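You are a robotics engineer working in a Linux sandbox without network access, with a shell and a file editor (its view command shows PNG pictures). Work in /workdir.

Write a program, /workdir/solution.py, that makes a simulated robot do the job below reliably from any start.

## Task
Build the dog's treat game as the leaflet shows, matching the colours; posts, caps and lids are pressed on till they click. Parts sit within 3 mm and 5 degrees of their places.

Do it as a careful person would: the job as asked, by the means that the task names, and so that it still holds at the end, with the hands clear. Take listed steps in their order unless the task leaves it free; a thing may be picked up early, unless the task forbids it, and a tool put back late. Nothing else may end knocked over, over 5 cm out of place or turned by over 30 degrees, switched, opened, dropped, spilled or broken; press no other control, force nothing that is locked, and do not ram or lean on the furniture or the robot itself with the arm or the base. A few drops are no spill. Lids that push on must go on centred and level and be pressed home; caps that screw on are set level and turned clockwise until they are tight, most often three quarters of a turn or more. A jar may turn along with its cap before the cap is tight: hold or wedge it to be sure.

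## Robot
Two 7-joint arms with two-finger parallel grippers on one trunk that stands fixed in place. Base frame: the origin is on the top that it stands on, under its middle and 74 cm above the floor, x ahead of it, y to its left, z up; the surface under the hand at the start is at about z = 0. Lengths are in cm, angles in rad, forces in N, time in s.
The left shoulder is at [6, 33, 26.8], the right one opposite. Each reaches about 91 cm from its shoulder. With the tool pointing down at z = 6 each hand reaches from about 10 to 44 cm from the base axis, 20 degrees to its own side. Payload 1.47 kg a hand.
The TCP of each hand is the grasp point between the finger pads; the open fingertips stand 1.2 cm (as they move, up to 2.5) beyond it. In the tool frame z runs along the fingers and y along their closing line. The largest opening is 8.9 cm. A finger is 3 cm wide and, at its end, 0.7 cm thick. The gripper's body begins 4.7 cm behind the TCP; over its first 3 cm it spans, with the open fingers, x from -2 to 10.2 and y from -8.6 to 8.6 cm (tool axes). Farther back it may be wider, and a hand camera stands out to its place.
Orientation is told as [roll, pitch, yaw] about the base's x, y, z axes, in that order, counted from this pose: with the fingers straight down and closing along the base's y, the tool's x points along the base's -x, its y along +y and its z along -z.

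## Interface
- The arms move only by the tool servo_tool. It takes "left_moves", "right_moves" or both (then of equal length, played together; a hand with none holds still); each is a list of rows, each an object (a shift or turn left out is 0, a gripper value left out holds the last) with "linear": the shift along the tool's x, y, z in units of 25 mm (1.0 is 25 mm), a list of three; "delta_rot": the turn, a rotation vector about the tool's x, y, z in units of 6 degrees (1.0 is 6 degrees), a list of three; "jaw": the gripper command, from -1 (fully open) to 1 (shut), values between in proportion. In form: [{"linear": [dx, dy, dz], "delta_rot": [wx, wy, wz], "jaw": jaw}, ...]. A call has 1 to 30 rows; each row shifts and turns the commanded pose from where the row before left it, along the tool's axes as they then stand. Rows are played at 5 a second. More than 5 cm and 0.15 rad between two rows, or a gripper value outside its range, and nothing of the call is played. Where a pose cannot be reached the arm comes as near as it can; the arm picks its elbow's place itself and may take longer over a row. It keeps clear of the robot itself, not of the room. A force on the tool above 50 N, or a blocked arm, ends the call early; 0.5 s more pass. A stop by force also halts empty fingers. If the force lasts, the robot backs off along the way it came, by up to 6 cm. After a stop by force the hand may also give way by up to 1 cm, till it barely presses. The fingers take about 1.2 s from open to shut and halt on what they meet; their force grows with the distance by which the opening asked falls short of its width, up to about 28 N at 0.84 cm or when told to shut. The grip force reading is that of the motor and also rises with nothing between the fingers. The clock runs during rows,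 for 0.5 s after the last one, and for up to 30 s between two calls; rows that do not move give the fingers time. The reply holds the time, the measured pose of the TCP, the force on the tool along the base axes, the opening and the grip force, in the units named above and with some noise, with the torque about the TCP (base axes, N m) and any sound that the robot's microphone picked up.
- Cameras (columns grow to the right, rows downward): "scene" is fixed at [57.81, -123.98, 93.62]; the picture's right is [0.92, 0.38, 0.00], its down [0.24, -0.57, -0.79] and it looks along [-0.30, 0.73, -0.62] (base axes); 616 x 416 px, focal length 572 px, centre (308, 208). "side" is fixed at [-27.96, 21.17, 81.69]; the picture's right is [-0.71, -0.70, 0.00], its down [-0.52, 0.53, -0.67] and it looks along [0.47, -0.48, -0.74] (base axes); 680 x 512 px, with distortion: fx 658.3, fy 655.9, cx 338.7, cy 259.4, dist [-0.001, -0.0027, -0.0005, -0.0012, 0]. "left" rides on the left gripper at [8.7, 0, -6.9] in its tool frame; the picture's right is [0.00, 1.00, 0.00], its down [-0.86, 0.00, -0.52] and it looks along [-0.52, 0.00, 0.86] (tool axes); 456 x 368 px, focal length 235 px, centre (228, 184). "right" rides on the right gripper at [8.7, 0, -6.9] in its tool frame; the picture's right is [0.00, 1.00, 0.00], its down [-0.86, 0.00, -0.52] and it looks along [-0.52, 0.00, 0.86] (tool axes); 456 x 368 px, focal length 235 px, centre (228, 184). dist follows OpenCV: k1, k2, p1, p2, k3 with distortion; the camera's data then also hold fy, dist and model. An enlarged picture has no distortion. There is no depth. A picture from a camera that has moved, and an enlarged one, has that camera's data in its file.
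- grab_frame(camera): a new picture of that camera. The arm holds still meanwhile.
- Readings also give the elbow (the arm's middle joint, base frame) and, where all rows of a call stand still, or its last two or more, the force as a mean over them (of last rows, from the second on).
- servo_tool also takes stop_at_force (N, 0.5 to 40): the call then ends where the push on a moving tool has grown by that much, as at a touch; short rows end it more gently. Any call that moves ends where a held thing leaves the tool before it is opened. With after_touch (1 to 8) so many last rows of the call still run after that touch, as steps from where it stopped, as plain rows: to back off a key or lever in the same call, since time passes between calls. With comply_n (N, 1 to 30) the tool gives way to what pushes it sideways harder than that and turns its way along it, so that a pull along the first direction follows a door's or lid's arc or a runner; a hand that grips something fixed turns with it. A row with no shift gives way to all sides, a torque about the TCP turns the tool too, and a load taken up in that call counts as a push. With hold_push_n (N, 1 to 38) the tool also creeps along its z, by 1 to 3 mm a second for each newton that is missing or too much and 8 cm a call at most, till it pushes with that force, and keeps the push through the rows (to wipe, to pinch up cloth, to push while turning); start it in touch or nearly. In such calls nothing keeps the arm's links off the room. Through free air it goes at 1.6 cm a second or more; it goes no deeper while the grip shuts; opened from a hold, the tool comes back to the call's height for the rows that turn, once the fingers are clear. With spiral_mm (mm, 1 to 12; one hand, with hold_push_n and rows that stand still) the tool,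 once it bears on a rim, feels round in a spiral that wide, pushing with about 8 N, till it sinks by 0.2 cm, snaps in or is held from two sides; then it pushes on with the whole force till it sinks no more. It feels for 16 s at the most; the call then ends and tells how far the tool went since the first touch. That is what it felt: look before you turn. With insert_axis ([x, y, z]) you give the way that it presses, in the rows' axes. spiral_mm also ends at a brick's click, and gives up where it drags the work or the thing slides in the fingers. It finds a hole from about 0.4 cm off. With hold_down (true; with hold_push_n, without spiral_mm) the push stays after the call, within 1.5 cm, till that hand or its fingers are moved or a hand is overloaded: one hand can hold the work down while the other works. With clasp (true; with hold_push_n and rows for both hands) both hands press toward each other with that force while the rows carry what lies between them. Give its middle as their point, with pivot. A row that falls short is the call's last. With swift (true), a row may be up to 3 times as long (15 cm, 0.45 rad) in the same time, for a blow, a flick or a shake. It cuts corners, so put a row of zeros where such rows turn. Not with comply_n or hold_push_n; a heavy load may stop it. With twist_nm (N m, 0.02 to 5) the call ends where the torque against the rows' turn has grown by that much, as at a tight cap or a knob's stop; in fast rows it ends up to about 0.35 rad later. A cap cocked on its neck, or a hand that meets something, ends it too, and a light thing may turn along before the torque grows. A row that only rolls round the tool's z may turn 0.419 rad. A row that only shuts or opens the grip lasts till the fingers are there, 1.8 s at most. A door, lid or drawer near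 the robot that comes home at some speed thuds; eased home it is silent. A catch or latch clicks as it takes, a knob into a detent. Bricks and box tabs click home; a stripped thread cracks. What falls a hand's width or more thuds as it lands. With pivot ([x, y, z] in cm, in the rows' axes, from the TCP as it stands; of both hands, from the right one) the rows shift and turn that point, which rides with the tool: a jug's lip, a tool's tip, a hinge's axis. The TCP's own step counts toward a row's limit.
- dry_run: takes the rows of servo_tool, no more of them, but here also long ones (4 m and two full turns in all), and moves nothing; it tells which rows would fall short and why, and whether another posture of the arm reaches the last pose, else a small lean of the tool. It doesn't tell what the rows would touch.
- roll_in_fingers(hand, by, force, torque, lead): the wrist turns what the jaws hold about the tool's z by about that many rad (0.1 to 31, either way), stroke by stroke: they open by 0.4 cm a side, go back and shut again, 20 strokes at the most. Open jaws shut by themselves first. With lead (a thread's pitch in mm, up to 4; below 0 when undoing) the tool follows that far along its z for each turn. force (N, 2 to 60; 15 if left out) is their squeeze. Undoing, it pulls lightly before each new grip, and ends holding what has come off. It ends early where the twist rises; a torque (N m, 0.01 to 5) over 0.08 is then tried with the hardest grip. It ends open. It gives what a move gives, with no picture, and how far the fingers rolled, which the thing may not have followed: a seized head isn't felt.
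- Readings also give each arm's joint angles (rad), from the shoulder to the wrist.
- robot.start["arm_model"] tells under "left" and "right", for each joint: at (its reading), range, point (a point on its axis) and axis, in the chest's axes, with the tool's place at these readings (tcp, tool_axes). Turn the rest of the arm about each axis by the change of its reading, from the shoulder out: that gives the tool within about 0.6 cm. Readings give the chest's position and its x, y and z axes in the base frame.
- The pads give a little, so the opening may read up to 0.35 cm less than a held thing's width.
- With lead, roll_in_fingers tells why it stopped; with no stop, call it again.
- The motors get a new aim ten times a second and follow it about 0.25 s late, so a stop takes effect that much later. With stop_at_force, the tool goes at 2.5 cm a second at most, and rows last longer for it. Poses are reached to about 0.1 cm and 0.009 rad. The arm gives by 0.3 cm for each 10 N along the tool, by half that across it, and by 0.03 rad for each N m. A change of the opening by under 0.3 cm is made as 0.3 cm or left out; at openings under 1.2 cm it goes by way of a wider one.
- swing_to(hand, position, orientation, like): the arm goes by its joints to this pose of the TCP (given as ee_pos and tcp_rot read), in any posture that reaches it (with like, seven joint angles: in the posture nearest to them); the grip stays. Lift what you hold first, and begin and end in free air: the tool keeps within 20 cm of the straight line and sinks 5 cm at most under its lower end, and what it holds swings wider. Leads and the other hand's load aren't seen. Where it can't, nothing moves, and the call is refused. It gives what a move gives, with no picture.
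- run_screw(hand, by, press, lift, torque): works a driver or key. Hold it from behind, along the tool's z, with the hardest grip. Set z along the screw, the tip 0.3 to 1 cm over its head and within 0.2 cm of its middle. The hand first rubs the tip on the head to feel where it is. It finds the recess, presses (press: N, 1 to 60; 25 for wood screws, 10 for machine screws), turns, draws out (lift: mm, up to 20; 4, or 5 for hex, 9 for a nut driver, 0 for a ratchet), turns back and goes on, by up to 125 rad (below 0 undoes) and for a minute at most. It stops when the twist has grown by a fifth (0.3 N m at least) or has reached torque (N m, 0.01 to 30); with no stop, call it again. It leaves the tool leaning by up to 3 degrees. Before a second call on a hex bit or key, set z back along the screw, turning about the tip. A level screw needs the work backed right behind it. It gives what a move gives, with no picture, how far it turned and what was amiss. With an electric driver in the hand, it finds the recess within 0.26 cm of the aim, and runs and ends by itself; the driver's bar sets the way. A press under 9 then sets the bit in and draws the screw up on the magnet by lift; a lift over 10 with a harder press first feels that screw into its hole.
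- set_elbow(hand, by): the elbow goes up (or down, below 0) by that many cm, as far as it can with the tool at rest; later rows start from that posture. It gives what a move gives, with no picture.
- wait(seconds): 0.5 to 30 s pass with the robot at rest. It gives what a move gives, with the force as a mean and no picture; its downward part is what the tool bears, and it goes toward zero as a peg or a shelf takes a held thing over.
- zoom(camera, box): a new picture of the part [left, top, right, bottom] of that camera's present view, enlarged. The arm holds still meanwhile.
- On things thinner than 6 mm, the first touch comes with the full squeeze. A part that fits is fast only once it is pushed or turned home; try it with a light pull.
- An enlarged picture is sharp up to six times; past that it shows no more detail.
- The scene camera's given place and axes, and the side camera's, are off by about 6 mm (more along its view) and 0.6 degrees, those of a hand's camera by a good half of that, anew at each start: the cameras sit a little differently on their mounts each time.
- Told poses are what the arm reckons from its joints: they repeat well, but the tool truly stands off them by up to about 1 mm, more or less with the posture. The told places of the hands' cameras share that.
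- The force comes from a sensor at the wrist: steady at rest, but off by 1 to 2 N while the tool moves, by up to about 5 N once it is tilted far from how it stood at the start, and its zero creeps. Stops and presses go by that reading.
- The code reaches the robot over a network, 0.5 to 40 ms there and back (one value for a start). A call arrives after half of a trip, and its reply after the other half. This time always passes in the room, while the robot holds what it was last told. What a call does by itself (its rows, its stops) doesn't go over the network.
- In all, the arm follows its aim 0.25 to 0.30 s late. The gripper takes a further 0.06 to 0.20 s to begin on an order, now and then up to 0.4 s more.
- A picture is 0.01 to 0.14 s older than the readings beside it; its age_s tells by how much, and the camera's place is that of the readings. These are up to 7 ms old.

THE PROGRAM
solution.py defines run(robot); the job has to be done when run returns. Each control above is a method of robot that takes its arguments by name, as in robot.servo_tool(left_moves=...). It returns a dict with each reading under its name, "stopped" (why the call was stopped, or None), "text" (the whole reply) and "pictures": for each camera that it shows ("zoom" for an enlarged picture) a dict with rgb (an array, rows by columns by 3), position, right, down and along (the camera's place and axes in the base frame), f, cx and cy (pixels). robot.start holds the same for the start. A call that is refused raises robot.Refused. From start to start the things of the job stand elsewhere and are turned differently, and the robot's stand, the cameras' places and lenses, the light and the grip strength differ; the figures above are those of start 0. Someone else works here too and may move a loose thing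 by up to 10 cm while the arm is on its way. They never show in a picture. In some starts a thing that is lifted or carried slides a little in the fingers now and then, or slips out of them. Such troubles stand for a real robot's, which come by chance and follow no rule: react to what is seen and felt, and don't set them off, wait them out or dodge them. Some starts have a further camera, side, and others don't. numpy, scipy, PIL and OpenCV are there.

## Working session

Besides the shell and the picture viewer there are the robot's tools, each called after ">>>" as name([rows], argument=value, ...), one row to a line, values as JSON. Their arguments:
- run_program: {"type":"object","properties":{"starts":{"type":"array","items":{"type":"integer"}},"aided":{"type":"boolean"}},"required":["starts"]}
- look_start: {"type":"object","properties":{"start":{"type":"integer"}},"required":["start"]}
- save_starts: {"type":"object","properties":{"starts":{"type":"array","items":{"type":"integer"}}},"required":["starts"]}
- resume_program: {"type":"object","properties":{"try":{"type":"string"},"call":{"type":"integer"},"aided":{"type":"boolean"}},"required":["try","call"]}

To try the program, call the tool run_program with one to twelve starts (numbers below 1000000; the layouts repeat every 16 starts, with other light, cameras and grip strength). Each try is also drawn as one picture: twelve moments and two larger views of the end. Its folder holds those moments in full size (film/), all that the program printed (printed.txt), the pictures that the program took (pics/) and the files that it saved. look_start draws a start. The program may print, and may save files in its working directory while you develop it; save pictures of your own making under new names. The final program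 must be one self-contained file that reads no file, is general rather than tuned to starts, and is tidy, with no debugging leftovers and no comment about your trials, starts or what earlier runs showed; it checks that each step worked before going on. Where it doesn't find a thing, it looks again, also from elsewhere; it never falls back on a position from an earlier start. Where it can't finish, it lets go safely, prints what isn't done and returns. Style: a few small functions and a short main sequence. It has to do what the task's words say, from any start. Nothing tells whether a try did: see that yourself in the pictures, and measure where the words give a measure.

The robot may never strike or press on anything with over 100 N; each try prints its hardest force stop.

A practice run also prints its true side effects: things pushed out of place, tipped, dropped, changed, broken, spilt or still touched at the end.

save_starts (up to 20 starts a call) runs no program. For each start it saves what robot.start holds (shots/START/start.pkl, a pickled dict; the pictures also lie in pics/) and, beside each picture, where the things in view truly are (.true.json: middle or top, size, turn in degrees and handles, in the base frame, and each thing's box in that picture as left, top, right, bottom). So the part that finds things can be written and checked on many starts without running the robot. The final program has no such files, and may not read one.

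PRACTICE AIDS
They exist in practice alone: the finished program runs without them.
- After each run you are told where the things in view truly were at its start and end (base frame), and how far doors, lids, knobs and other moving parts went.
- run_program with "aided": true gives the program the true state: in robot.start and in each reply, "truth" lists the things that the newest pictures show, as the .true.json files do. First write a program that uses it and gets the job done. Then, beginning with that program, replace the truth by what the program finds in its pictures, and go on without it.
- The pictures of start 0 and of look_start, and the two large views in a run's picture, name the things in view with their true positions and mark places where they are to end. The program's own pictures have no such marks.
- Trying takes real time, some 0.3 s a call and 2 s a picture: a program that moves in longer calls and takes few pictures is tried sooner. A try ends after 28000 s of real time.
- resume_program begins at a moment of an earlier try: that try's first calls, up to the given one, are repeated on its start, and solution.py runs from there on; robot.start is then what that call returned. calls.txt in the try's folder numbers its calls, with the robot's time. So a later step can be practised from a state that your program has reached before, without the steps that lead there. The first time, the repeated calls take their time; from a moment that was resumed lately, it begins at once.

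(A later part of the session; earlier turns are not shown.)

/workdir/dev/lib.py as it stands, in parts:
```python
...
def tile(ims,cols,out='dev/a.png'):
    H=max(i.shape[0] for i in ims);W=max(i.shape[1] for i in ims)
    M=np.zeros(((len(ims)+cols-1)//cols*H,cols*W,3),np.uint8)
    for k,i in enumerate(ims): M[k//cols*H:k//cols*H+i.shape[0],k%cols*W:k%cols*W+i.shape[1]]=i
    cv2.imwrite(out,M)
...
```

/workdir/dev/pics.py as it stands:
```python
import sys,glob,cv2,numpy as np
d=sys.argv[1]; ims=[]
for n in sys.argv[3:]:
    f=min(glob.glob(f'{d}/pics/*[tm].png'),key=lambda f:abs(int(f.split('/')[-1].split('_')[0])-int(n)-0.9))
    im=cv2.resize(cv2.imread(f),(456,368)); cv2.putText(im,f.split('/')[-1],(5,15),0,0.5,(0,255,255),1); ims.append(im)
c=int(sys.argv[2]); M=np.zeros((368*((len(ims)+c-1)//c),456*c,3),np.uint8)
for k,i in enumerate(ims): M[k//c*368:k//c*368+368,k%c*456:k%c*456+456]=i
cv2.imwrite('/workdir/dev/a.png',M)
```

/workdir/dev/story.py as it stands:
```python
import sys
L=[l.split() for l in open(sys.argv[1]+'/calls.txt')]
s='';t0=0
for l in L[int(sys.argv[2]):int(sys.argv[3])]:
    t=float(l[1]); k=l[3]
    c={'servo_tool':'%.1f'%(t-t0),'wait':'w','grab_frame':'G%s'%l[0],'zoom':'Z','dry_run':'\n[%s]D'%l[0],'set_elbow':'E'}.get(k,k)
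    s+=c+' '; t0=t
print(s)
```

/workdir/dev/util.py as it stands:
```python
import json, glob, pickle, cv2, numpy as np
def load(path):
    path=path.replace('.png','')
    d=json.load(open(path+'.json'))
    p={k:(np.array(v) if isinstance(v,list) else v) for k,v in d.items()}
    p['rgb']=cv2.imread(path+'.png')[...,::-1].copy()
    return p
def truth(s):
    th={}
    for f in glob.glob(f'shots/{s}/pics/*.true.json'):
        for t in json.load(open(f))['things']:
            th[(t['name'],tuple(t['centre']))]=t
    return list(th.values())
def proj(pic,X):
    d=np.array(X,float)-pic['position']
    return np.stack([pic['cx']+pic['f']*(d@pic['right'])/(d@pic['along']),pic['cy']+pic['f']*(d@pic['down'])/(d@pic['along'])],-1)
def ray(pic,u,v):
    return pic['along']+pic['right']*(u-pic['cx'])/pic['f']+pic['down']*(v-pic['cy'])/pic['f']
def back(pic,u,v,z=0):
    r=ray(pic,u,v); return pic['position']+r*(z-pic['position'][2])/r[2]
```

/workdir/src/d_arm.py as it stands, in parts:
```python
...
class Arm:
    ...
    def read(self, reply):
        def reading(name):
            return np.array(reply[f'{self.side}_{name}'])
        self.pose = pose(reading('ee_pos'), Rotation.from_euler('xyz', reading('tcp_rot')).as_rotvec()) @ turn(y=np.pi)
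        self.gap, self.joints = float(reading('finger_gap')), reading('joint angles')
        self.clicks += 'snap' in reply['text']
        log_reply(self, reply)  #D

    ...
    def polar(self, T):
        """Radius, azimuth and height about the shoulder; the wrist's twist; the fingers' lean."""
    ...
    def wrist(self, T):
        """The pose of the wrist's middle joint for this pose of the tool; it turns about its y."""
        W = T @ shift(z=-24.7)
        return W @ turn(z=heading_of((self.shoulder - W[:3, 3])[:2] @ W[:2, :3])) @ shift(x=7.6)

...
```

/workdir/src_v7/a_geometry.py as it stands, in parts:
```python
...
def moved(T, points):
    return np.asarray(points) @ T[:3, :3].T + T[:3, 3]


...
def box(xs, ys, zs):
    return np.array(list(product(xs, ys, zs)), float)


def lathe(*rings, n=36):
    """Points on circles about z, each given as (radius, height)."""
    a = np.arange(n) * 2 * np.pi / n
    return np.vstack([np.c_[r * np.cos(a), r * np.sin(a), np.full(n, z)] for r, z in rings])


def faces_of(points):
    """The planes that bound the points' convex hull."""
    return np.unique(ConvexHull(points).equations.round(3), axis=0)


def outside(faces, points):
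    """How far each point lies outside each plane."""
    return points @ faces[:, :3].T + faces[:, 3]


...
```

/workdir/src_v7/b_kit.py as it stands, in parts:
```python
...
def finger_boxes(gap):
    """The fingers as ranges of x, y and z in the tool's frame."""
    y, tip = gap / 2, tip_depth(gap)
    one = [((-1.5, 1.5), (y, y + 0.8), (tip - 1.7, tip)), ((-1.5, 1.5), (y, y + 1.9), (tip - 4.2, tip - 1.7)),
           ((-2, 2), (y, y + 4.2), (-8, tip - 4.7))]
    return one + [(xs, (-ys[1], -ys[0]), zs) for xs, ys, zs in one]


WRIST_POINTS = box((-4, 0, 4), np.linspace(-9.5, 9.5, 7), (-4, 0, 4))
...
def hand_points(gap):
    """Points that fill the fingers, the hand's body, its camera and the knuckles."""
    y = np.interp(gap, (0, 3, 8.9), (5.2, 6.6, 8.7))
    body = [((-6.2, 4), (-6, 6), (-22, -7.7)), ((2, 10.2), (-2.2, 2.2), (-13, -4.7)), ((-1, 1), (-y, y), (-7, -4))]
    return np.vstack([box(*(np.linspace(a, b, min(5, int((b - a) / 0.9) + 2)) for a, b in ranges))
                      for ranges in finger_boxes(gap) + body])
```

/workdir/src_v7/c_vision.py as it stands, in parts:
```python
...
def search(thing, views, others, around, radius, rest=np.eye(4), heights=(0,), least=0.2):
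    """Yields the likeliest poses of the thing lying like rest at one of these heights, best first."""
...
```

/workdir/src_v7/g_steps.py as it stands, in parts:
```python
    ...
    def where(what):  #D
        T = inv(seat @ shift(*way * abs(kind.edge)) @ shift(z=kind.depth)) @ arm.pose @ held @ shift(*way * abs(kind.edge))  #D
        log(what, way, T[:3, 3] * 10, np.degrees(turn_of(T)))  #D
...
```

View /workdir/dev/a.png

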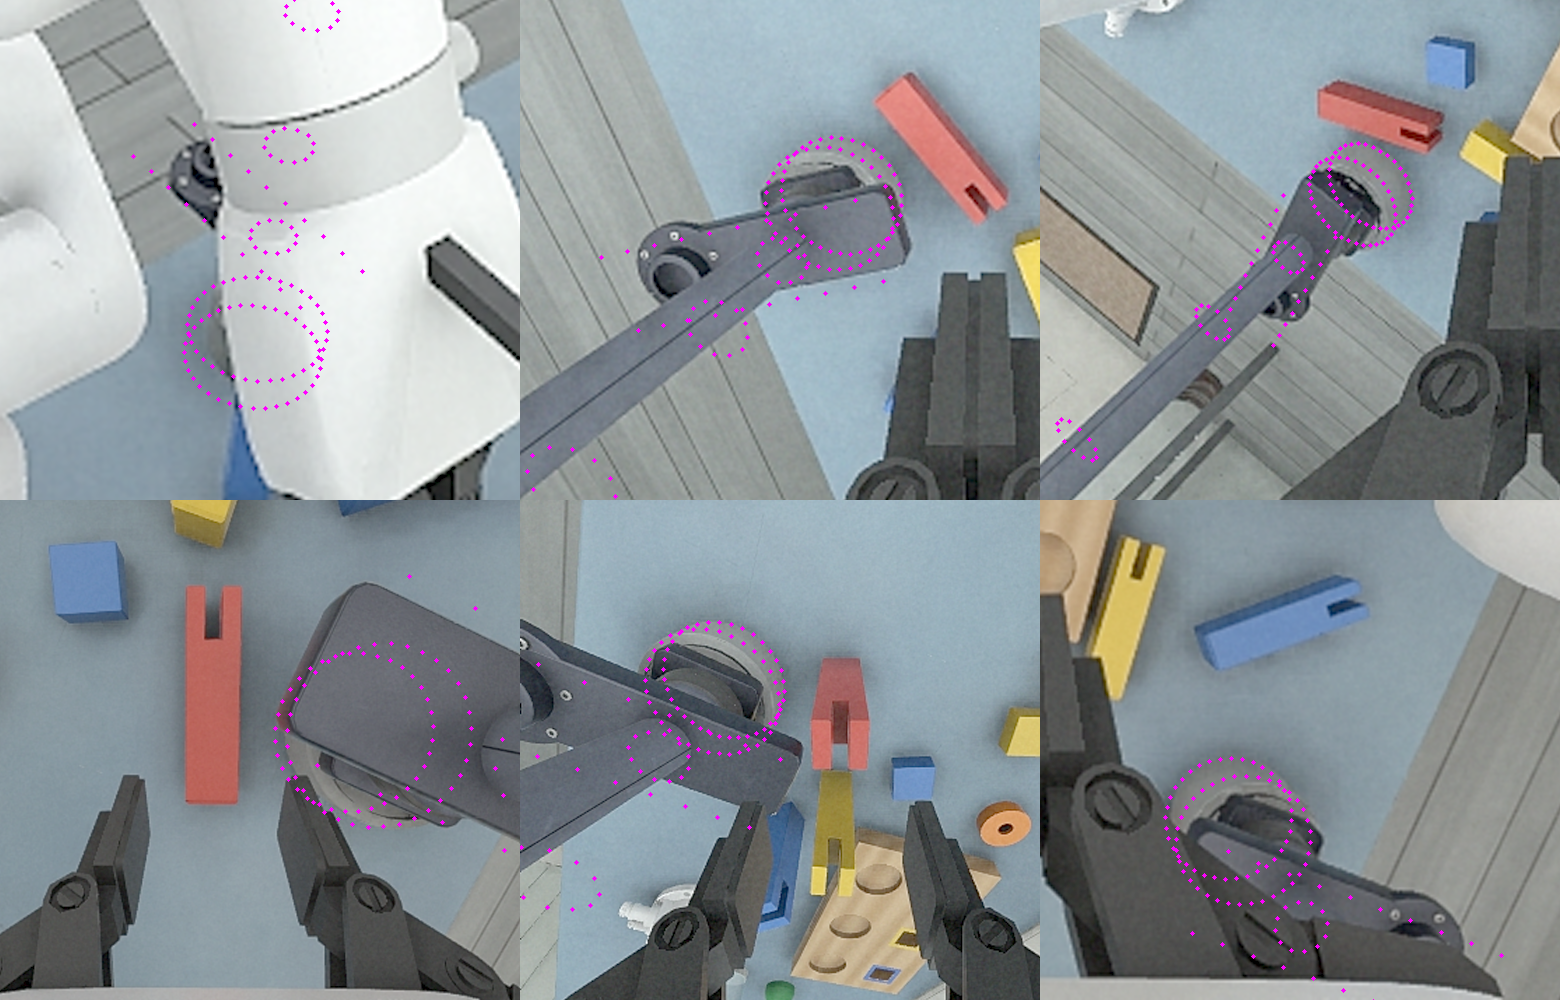

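```bash
cd /workdir && cat > dev/t28.py <<'EOF'
exec(open('/workdir/dev/lib.py').read())
import pickle,re
o=pickle.load(open('runs/048_start5010/probe.pkl','rb'))
def mk(side):
    a=object.__new__(Arm); a.side=side; a.sign=1 if side=='left' else -1; a.shoulder=np.array([6.,33.*a.sign,0]); a.beyond=[];a.mishaps=[]; return a
A={s:mk(s) for s in('left','right')}
D=[]
for side,gap,poses,n,t in o:
    m=re.search(r'\(row (\d+): ([^;]*);',t); k=int(m.group(1))-1 if m else 11
    why='free' if not m else 'body' if 'body' in m.group(2) else 'arm' if 'other' in m.group(2) else 'joint'
    for i in range(max(6,k-3),min(k,11)): D.append((side,gap,poses[i],'free'))
    if why in('body','arm'): D.append((side,gap,poses[k],why))
def boxd(P,lo,hi): return norm(np.maximum(np.maximum(lo-P,P-hi),0),axis=1).min()
def cyl(P,c,r,z0,z1): return np.hypot(np.maximum(norm(P[:,:2]-c,axis=1)-r,0),np.maximum(np.maximum(z0-P[:,2],P[:,2]-z1),0)).min()
if __name__=='__main__':
  R=[]
  for side,gap,T,why in D:
    a=A[side]; H=moved(T,hand_points(gap)); W=moved(a.wrist(T),WRIST_POINTS)
    row=[]
    for P in (H,W): row+=[cyl(P,(-0.3,0),1.5,0,150),boxd(P,np.array([-11,-2.8,8]),np.array([7.3,2.8,10.5])),cyl(P,(0,0),5.1,0,3),cyl(P,(6,-33*a.sign),0,0,38)]
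    R.append(row)
  R=np.array(R); why=np.array([d[3] for d in D]); gaps=np.array([d[1] for d in D])
  for j,n in enumerate(['H pole','H bracket','H foot','H column','W pole','W bracket','W foot','W column']):
    print(n,'free: smallest',np.percentile(R[why=='free',j],[0,0.2,0.5,1,2,5]))
  m=R[:,[0,1,2,4,5,6]].min(1)
  print('body blocked: min dist percentiles',np.percentile(m[why=='body'],[50,70,80,90,95,99]))
  print('arm blocked',np.percentile(R[why=='arm'][:,[3,7]].min(1),[5,25,50,70,80,90,95,99]))
  for th in (0.2,0.5,1,1.5,2,2.5,3): print(th,'missed',(m[why=='body']>th).sum(),'of',(why=='body').sum(),'false',(m[why=='free']<=th).sum(),'of',(why=='free').sum())
  for i in np.where((why=='body')&(m>2))[0][:25]: print(D[i][0],D[i][1],D[i][2][:3,3],A[D[i][0]].polar(D[i][2]),R[i].round(1))
EOF
python3 dev/t28.py
```

```text
H pole free: smallest [0. 0. 0. 0. 0. 0.]
H bracket free: smallest [0. 0. 0. 0. 0. 0.]
H foot free: smallest [0.   0.29 0.83 1.47 2.24 4.49]
H column free: smallest [ 4.95 10.34 10.73 11.51 12.38 13.87]
W pole free: smallest [0. 0. 0. 0. 0. 0.]
W bracket free: smallest [ 2.6   6.5   9.   10.29 11.61 13.9 ]
W foot free: smallest [ 7.07 12.55 15.47 17.2  18.66 20.84]
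W column free: smallest [13.56 16.51 18.63 19.57 21.28 24.08]
body blocked: min dist percentiles [0.   0.   0.   0.   0.69 7.13]
arm blocked [ 6.2   9.41 11.16 12.23 12.83 13.82 14.32 15.21]
0.2 missed 28 of 384 false 1290 of 3744
0.5 missed 23 of 384 false 1411 of 3744
1 missed 17 of 384 false 1589 of 3744
1.5 missed 17 of 384 false 1706 of 3744
2 missed 16 of 384 false 1850 of 3744
2.5 missed 15 of 384 false 1988 of 3744
3 missed 15 of 384 false 2125 of 3744
left 0 [ 3.25 13.54  2.8 ] [19.66 -1.71  2.8   1.42  0.15 -0.02] [ 6.5  4.2  5.1 40.  15.9 18.8 24.  48. ]
left 0 [-2.56 20.58  2.8 ] [15.08 -2.17  2.8  -1.3   0.29  0.08] [12.2 11.  11.6 47.2 15.4 20.6 25.4 50.3]
left 0 [-3.73 17.99  2.8 ] [17.89 -2.15  2.8   0.98 -0.   -0.  ] [ 6.4  5.   5.3 41.5 15.6 18.4 23.7 48.8]
left 0 [ 1.21 14.4   2.8 ] [19.21 -1.82  2.8   1.81  0.   -0.  ] [ 6.9  5.5  5.5 41.3 16.5 18.6 24.1 48.8]
left 5 [-3.22 12.53 32.  ] [22.45 -1.99 32.    0.08 -0.01  0.15] [ 2.2 20.5 27.1 35.7  8.2 42.9 50.2 44.6]
left 5 [16.75 20.76  2.8 ] [16.29 -0.85  2.8   2.16  0.12  0.08] [14.4 12.3 14.2 45.3 14.3 17.8 22.9 47.7]
left 5 [ 3.   17.91  2.8 ] [15.39 -1.77  2.8   0.71 -0.1   0.11] [ 7.3  4.1  5.6 39.4 16.6 20.4 25.2 50.6]
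right 0 [ 7.36 -5.87 16.59] [27.16  1.52 16.59  0.4   0.35 -0.83] [ 4.7  3.9 11.3 35.7 18.  27.  31.5 51.7]
right 0 [ 13.22 -16.14   2.8 ] [18.34  1.17  2.8  -1.81  0.    0.  ] [12.8  6.6 11.7 41.  14.6 18.3 23.2 48.8]
right 0 [ 13.12 -17.48   2.8 ] [17.08  1.14  2.8  -1.41 -0.44 -0.07] [ 6.2  6.1  7.3 41.1 16.3 19.  21.7 49.4]
right 0 [ 3.72 12.89 32.  ] [45.95  1.62 32.   -1.6  -0.9   0.03] [ 5.4 21.  27.4 15.5  4.6 29.  38.  28.5]
right 0 [ -3.42 -21.69   2.8 ] [14.72  2.27  2.8   0.28 -0.04  0.14] [12.4 10.6 11.6 47.2 14.2 19.  24.  48.6]
right 0 [-5.99 11.65 32.  ] [46.24  1.83 32.   -1.79 -0.44  0.1 ] [ 6.2 20.3 27.1 19.6  3.8 38.4 47.4 29.6]
right 5 [16.74 -8.22 11.  ] [27.01  1.16 11.    0.72  0.6  -0.67] [13.2  6.7 12.  39.8 22.2 27.4 31.9 53.3]
right 5 [  8.34 -17.19   2.8 ] [15.98  1.42  2.8  -1.11  0.13  0.07] [10.5  6.8  7.6 42.7 14.9 19.8 24.6 49.3]
right 5 [ 12.92 -18.16   2.8 ] [16.38  1.13  2.8  -2.12 -0.13  0.08] [11.6  8.5 11.8 40.6 14.1 18.3 22.7 48.9]
```

```bash
cd /workdir && cat > dev/t29.py <<'EOF'
__name__='x'
exec(open('/workdir/dev/t28.py').read())
# occupancy: where do deep-inside points of the hand and wrist pass in free poses?
core=np.vstack([box([0],[0],np.arange(-28,1,1.))]); cam=box([6,8],[0],[-9,-7]); 
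ims=[]
for name in ('core','cam','wrist','fingers'):
    P=[]
    for side,gap,T,why in D:
        if why=='free':
            a=A[side]
            P.append({'core':lambda:moved(T,core),'cam':lambda:moved(T,box(np.arange(4,10.3,1),[-2,0,2],np.arange(-13,-4.6,1))),'wrist':lambda:moved(a.wrist(T),box([-2,0,2],np.arange(-7,7.1,1),[-2,0,2])),
                      'fingers':lambda:moved(T,np.vstack([box(*(np.linspace(u,v,3) for u,v in r)) for r in finger_boxes(gap)]))}[name]())
    P=np.vstack(P)
    for z0,z1 in((0,6),(6,13),(13,22),(22,34),(34,50),(50,70)):
        Q=P[(P[:,2]>=z0)&(P[:,2]<z1)]; im=np.full((240,240,3),255,np.uint8)
        for x,y,_ in Q:
            u,v=int(120+x*8),int(120-y*8)
            if 0<=u<240 and 0<=v<240: im[v:v+2,u:u+2]=(200,0,0)
        cv2.circle(im,(120,120),41,(0,0,255),1); cv2.circle(im,(118,120),12,(0,0,255),1); cv2.rectangle(im,(32,98),(178,142),(0,160,0),1); cv2.putText(im,f'{name} {z0}-{z1}',(3,12),0,0.45,(0,0,0),1); im[0]=im[:,0]=0
        ims.append(im)
tile(ims,6)
EOF
python3 dev/t29.py
```

```text
(no output)
```

View /workdir/dev/a.png

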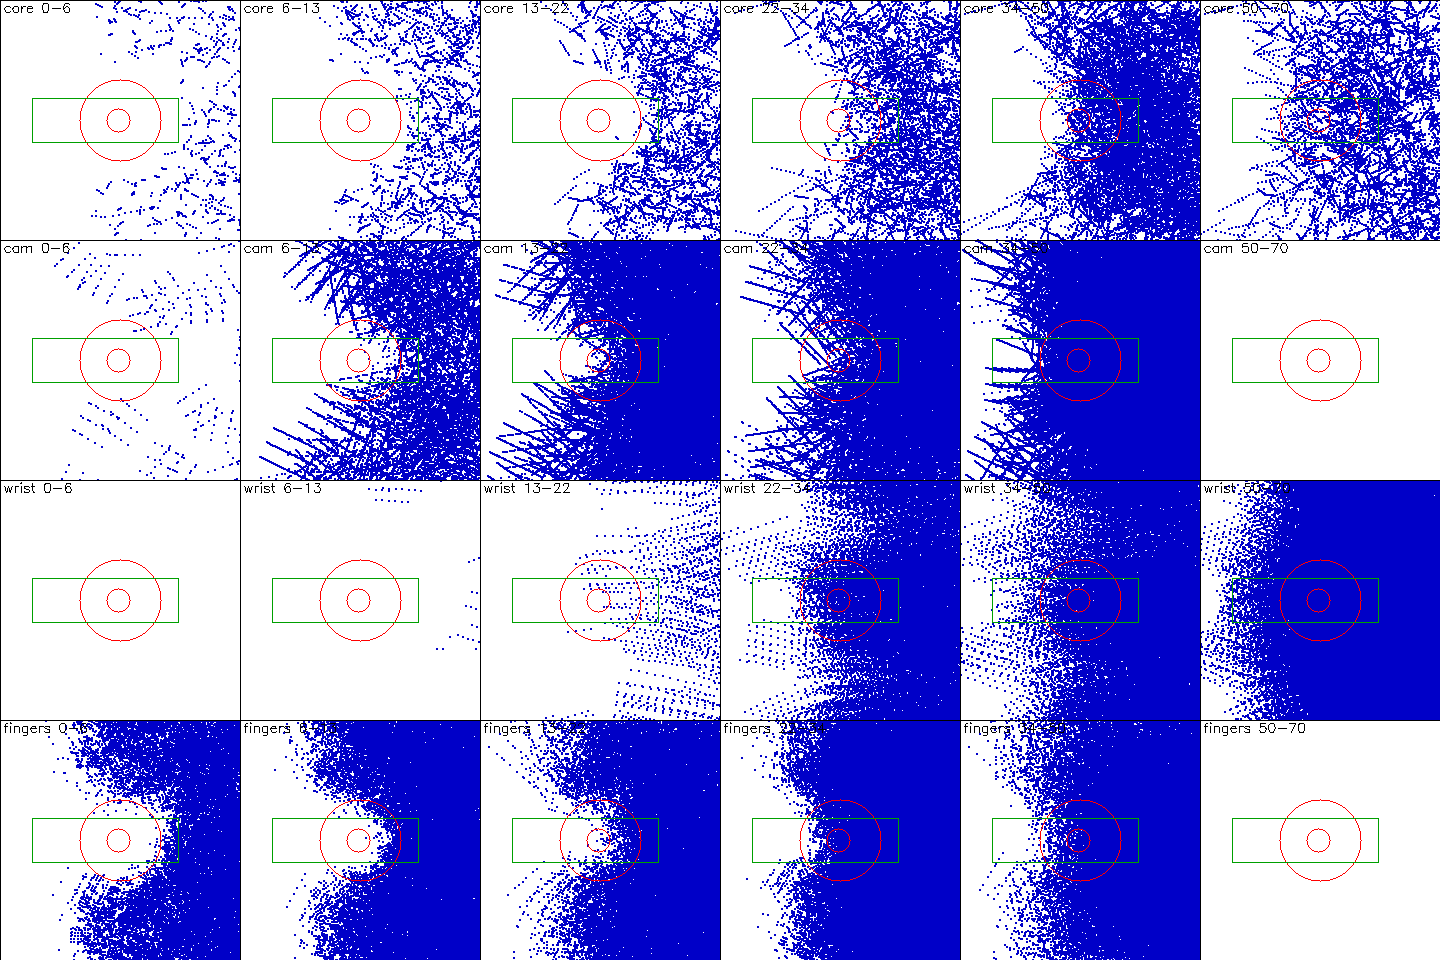

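```bash
cd /workdir && cat > dev/t30.py <<'EOF'
exec(open('/workdir/dev/lib.py').read())
from util import proj,ray
P=lambda n:load('runs/041_start5010/pics/'+n)
def tri(obs):
    r=least_squares(lambda x:np.concatenate([proj(P(n),x)-uv for n,uv in obs]),[5,0,8.]); return r.x.round(1),abs(r.fun).max().round(1)
print(tri([('071_right',(203,175)),('100_right',(196,178)),('109_right',(191,165)),('137_left',(285,160))]))
print(tri([('071_right',(191,215)),('100_right',(200,204)),('109_right',(197,197)),('137_left',(335,68))]))
print('rear hole',tri([('100_right',(108,213)),('109_right',(102,203)),('103_right',(130,267))]))
N=[];d=[]
for n,a,b in (('100_right',(156,202),(0,310)),('103_right',(147,237),(5,368)),('109_right',(159,197),(0,300)),('071_right',(110,175),(0,235))):
    p=P(n); m=np.cross(ray(p,*a),ray(p,*b)); m/=norm(m); N.append(m); d.append(m@p['position'])
N=np.array(N); d=np.array(d); print(N)
for z in (8,20,35,50): print(z,np.linalg.lstsq(N[:,:2],d-N[:,2]*z,rcond=None)[:2])
EOF
python3 dev/t30.py; python3 - <<'EOF'
import cv2,numpy as np
a=cv2.imread('/workdir/start0/pics/000_scene.png'); b=cv2.imread('/workdir/shots/3/pics/000_scene.png'); c=cv2.imread('/workdir/shots/2/pics/000_scene.png')
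cv2.imwrite('/workdir/dev/a.png',np.hstack([b,c]))
EOF
```

```text
(array([6.9, 1.5, 7.3]), np.float64(5.8))
(array([ 7. , -3.1,  9.6]), np.float64(12.1))
rear hole (array([-11.2,  -0.7,   7.1]), np.float64(1.2))
[[-0.35  0.93 -0.12]
 [ 0.21  0.98  0.03]
 [-0.31  0.93 -0.18]
 [-0.79  0.57 -0.21]]
8 (array([ 0.61, -0.56]), array([1.14]))
20 (array([-2.46,  0.03]), array([0.14]))
35 (array([-6.3 ,  0.77]), array([0.44]))
50 (array([-10.13,   1.51]), array([2.45]))
```

View /workdir/dev/a.png

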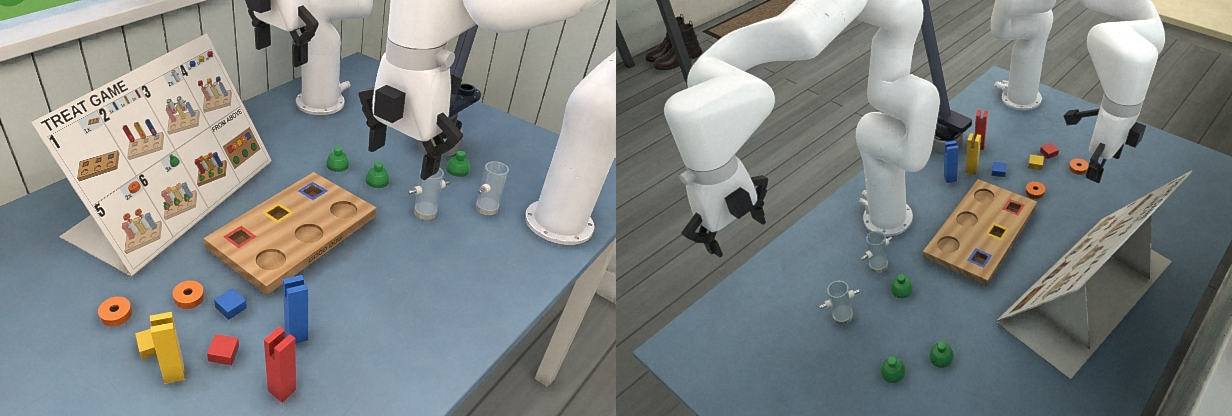

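```bash
cd /workdir && cat > dev/t31.py <<'EOF'
__name__='x'
exec(open('/workdir/dev/t28.py').read())
why=np.array([d[3] for d in D])
PTS=[np.vstack([moved(T,hand_points(gap)),moved(A[side].wrist(T),WRIST_POINTS)]) for side,gap,T,w in D]
def body(bx=7,by=2.6,bz=8.5,x0=0.3,sl=0.25,r=1.5,rc=6.5):
    return [faces_of(p) for p in (lathe((5.1,0),(5.1,3),n=12),box((-13,bx),(-by,by),(3,bz)),np.vstack([lathe((r,8),n=8)+(x0,0,0),lathe((r,88),n=8)+(x0-80*sl,0,0)]),
      lathe((rc,0),(rc,38),n=12)+(6,33,0),lathe((rc,0),(rc,38),n=12)+(6,-33,0))]
def ev(**k):
    B=body(**k); R=np.array([[outside(f,P).max(1).min() for f in B] for P in PTS]); m=R[:,:3].min(1)
    print(k,' '.join(f'{th}:{(m[why=="body"]>th).sum()}/{(m[why=="free"]<=th).sum()}' for th in(-1,-0.5,0,0.2,0.5,1,1.5)),'| free<0 by piece',(R[why=='free']<0).sum(0)); return R
R=ev(); m=R[:,3:].min(1); print(' '.join(f'{th}:{(m[why=="arm"]>th).sum()}/{(m[why=="free"]<=th).sum()}' for th in(0,1,2,3,4,5,6,7)),(why=='arm').sum())
for k in (dict(sl=0.2),dict(sl=0.3),dict(x0=-0.7),dict(x0=-0.7,sl=0.2),dict(bz=7.5),dict(bx=6),dict(by=2)): ev(**k)
EOF
python3 dev/t31.py
```

```text
{} -1:206/54 -0.5:89/162 0:33/285 0.2:27/333 0.5:17/433 1:15/563 1.5:14/698 | free<0 by piece [  5  92 204  30  46]
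0:212/76 1:204/153 2:184/243 3:162/352 4:130/499 5:95/654 6:52/817 7:28/1048 220
{'sl': 0.2} -1:183/75 -0.5:70/247 0:32/401 0.2:27/458 0.5:20/577 1:15/708 1.5:14/863 | free<0 by piece [  5  92 324  30  46]
{'sl': 0.3} -1:237/39 -0.5:129/109 0:70/204 0.2:50/246 0.5:37/318 1:21/424 1.5:16/553 | free<0 by piece [  5  92 121  30  46]
{'x0': -0.7} -1:243/41 -0.5:136/121 0:61/221 0.2:48/259 0.5:29/349 1:19/458 1.5:15/595 | free<0 by piece [  5  92 134  30  46]
{'x0': -0.7, 'sl': 0.2} -1:216/60 -0.5:89/189 0:34/321 0.2:26/368 0.5:19/462 1:15/599 1.5:14/744 | free<0 by piece [  5  92 238  30  46]
{'bz': 7.5} -1:212/46 -0.5:93/150 0:35/260 0.2:28/303 0.5:17/375 1:15/521 1.5:14/661 | free<0 by piece [  5  57 204  30  46]
{'bx': 6} -1:209/40 -0.5:90/135 0:33/267 0.2:27/317 0.5:17/401 1:16/537 1.5:15/658 | free<0 by piece [  5  70 204  30  46]
{'by': 2} -1:213/50 -0.5:94/148 0:33/273 0.2:28/322 0.5:17/409 1:16/550 1.5:14/672 | free<0 by piece [  5  76 204  30  46]
```

```bash
cd /workdir && ls runs/041_start5010/pics/*.png | sed 's/.*\///; s/.png//' | sort -n | awk -F_ '$1>1030 && $1<1260' | tr '\n' ' '; python3 dev/story.py runs/041_start5010 860 1130 | tr '\n' ' ' | sed -E 's/(\[[0-9]+\]D +){3,}/DDD.. /g'; python3 dev/pics.py runs/041_start5010 4 317 336 1065 1068 1075 1094 1101 1121
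```

```text
1031_left 1032_zoom 1033_zoom 1047_left 1048_zoom 1056_left 1066_left 1069_left 1072_left 1073_zoom 1076_left 1077_zoom 1092_left 1095_left 1098_left 1099_zoom 1102_left 1103_zoom 1119_left 1122_left 1126_left 1127_zoom 1130_left 1131_zoom 1173_right 1176_right 1179_right 1180_zoom 1184_right 1185_zoom 1209_right 1210_zoom 1258_left 1123.6 w G863 2.4 1.4 1.7 E 2.0 4.9 E 2.9 2.9 1.2 1.7  [875]D 1.2 1.8 3.8 w G880 Z  [882]D 0.7 2.0 3.5 w G887 Z  [889]D 0.8 0.7 2.6 w G894 2.3 1.3 1.7 2.0 3.4 E 2.9 3.4 1.1 1.8  [905]D 1.3 1.7 6.6 2.5 w G911 Z  [913]D 0.8 0.7 2.6 w G918 2.5 1.3 1.8 E 2.0 4.6 E 3.0 3.6 1.1 1.8  [930]D 1.3 1.6 4.7 w G935 Z E 2.5 w G940 Z E 4.1 w G945 Z 4.3 w G949 Z 2.6 w G953 Z 2.5 1.4 6.3 w G959 Z  [961]D 0.7 0.8 2.5 w G966 2.5 1.4 1.7 1.6 2.6 w G973 Z Z 2.5 1.3 2.9 4.1 3.0 1.6 1.5 1.4 2.6 4.1 1.1 w G988 Z 1.1 E  [992]D 1.3 1.0 4.8 w G997 w 1.2 1.1 1.0 E 1.8 1.0 4.1 w G1007 2.8 w G1010 3.7 w G1013 Z 4.3 w G1017 Z  [1019]D 0.7 5.0 4.1 4.6 w 1.2 1.9 E 0.7 1.0 4.1 w G1032 2.8 w G1035 3.5 w G1038 Z 4.2 w G1042 Z  DDD.. 0.8 4.9 4.4 6.1 w 1.2 2.0 E 0.8 0.9 4.2 w G1059 2.8 w G1062 3.5 w G1065 Z 4.2 w G1069 Z E 1.0 2.9  DDD.. 0.7 E 6.5 2.0 4.2 2.8 w 1.2 2.0 E 0.7 E 1.0 4.1 w G1112 4.4 w G1115 5.4 w G1118 Z E 4.1 w G1123 Z  [1125]D  [1126]D 1.5 6.6  [1129]D  [1130]D  
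```

View /workdir/dev/a.png

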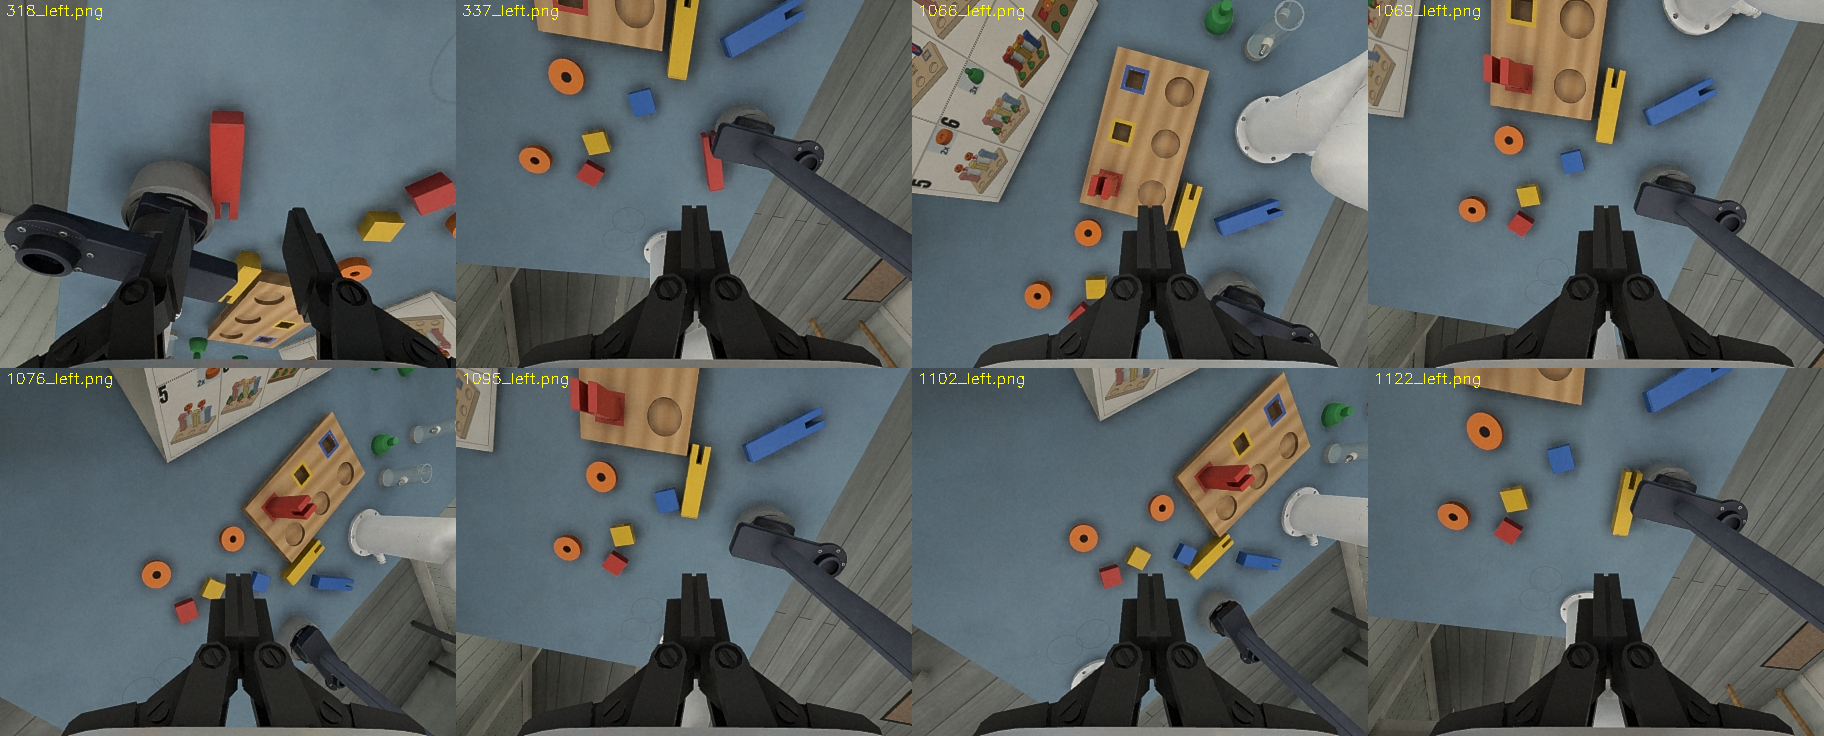

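```bash
cd /workdir && wc -l dev/x*.py dev/t4.py dev/t21.py dev/t22.py && grep -l DROP dev/x*.py && cat $(grep -l DROP dev/x*.py | tail -1) && cat dev/t4.py dev/t22.py; ls runs/*/trouble*.pkl | wc -l
```

```text
    8 dev/x1.py
   19 dev/x10.py
   23 dev/x11.py
   54 dev/x2.py
   17 dev/x3.py
   20 dev/x4.py
   25 dev/x5.py
    9 dev/x6.py
   19 dev/x7.py
   25 dev/x8.py
    5 dev/x9.py
   28 dev/t4.py
   38 dev/t21.py
   34 dev/t22.py
  324 total
dev/x3.py
# practice only: opens the fingers in mid-carry
CHANCE=0.4
_carry=carry; _done=set(); _rng=[None]
def carry(bench,part,goal):
    if _rng[0] is None: _rng[0]=np.random.default_rng(int(abs(bench.robot.start['pictures']['scene']['position'][0])*1000)+SEED)
    rng=_rng[0]; arm=bench.arm
    if id(part) not in _done:
        _done.add(id(part))
        if rng.random()<CHANCE:
            poses=arm.arc(arm.pose,goal,17+norm(moved(arm.held,part.corners),axis=1).max())
            rows=rows_along([arm.pose,*poses],3.5,0.13)
            n=int(rng.integers(0,len(rows))); rows=(rows+[{}]*3)[:n+2]; rows[n]=dict(rows[n],jaw=float(1-2*(arm.gap+1.5)/8.9))
            arm.load=None; arm.play(rows); arm.call('wait',seconds=0.5); arm.grip(0)
            log('DROP',part,n,arm.pose[:3,3]); part.pose=pose(arm.pose[:3,3]*(1,1,0))
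            raise Trouble('test drop')
    _carry(bench,part,goal)
SEED=1
exec(open('/workdir/dev/lib.py').read())
def log(*a):
    global last; last=a
class R:
    class Refused(Exception): pass
Arm.read=lambda s,r:None; Arm.reaches=lambda s,p:True; Arm.arc=lambda *a:[]; Arm.park=lambda s,c:setattr(s,'parked',True)
R.start=None
class Free:
    free=np.ones((3,3),np.float32)
    def project(s,p): return np.ones((len(p),2))
for s in map(int,sys.argv[1:]):
    t0=time.time(); b=Bench(R); b.overviews=[Free()]; b.arms[0].parked=True
    f=sorted(glob.glob(f'runs/*_start{s}/trouble1.pkl'))
    if f: b.overviews=load_bench(f[-1])[0].overviews
    for a in b.arms: a.pose=np.eye(4); a.beyond=[]
    tr=truth(s)
    def P(q): return pose([*q['centre'][:2],0],(0,0,np.radians(q['yaw'])))
    b.board.pose=P([t for t in tr if 'board' in t['name']][0])
    for p in b.parts:
        q=[t for t in tr if t['name'].replace('post cap','cap').replace('treat ','')==str(p)][0]; tr.remove(q); p.pose=P(q)
    out=[]
    for p in b.parts:
        try:
            pl=plan_move(b,p,False); pl.arm.parked=False
            if last[3]>2.5 or pl.arm.side=='left' or pl.move!='build': out.append(f"{p.name}{p.colour[0]}/{pl.arm.side[0]}:{last[3]:.0f}{pl.move if pl.move!='build' else ''}(t{np.arccos(min(1,-pl.grasp[2,2])):.2f},w{last[6][3]:.1f})")
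        except Trouble as t: out.append(f'{p}:FAIL')
        p.base=b.board; p.pose=b.seat(p)
    print(s,'*' if f else '',*out,f'{time.time()-t0:.0f}s')
exec(open('/workdir/dev/lib.py').read())
def log(*a):
    global last; last=a
class R:
    class Refused(Exception): pass
Arm.read=lambda s,r:None; Arm.reaches=lambda s,p:True; Arm.arc=lambda *a:[]; Arm.park=lambda s,c:setattr(s,'parked',True)
R.start=None
class Free:
    free=np.ones((3,3),np.float32)
    def project(s,p): return np.ones((len(p),2))
for k in range(int(sys.argv[1]),int(sys.argv[2])):
    rng=np.random.default_rng(k); s=3 if k%3==0 else int(rng.integers(16))
    t0=time.time(); b=Bench(R); b.overviews=[Free()]; b.arms[0].parked=True
    f=sorted(glob.glob(f'runs/*_start{s}/trouble1.pkl'))
    f=None
    for a in b.arms: a.pose=np.eye(4); a.beyond=[]
    tr=truth(s)
    def P(q): return pose([*q['centre'][:2],0],(0,0,np.radians(q['yaw'])))
    b.board.pose=P([t for t in tr if 'board' in t['name']][0])
    for p in b.parts:
        q=[t for t in tr if t['name'].replace('post cap','cap').replace('treat ','')==str(p)][0]; tr.remove(q); p.pose=P(q)
    out=[]
    c=b.board.pose[:3,3].copy(); J=shift(*c)@pose((*rng.uniform(-2,2,2)*(1+2*(s==3)),0),(0,0,rng.uniform(-0.15,0.15)))@shift(*-c)
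    if s==3 and k%2: J=shift(*c)@turn(z=np.pi)@shift(*-c)@J
    for p in b.parts:
        if min(norm(moved(J,p.pose[:3,3])-a.shoulder) for a in b.arms)>16 or s==3: p.pose=J@p.pose
    b.board.pose=J@b.board.pose@turn(z=rng.uniform(-0.15,0.15)); out.append(f'{b.board.pose[:2,3].round()} {yaw_of(b.board.pose):.0f}')
    for p in b.parts:
        try:
            pl=plan_move(b,p,False); pl.arm.parked=False
            if last[3]>12 or pl.move!='build': out.append(f"{p.name}{p.colour[0]}/{pl.arm.side[0]}:{last[3]:.0f}{pl.move if pl.move!='build' else ''}(t{np.arccos(min(1,-pl.grasp[2,2])):.2f},w{last[6][3]:.1f})")
        except Trouble as t: out.append(f'{p}:FAIL')
        p.base=b.board; p.pose=b.seat(p)
    print(s,'*' if f else '',*out,f'{time.time()-t0:.0f}s')
277
```

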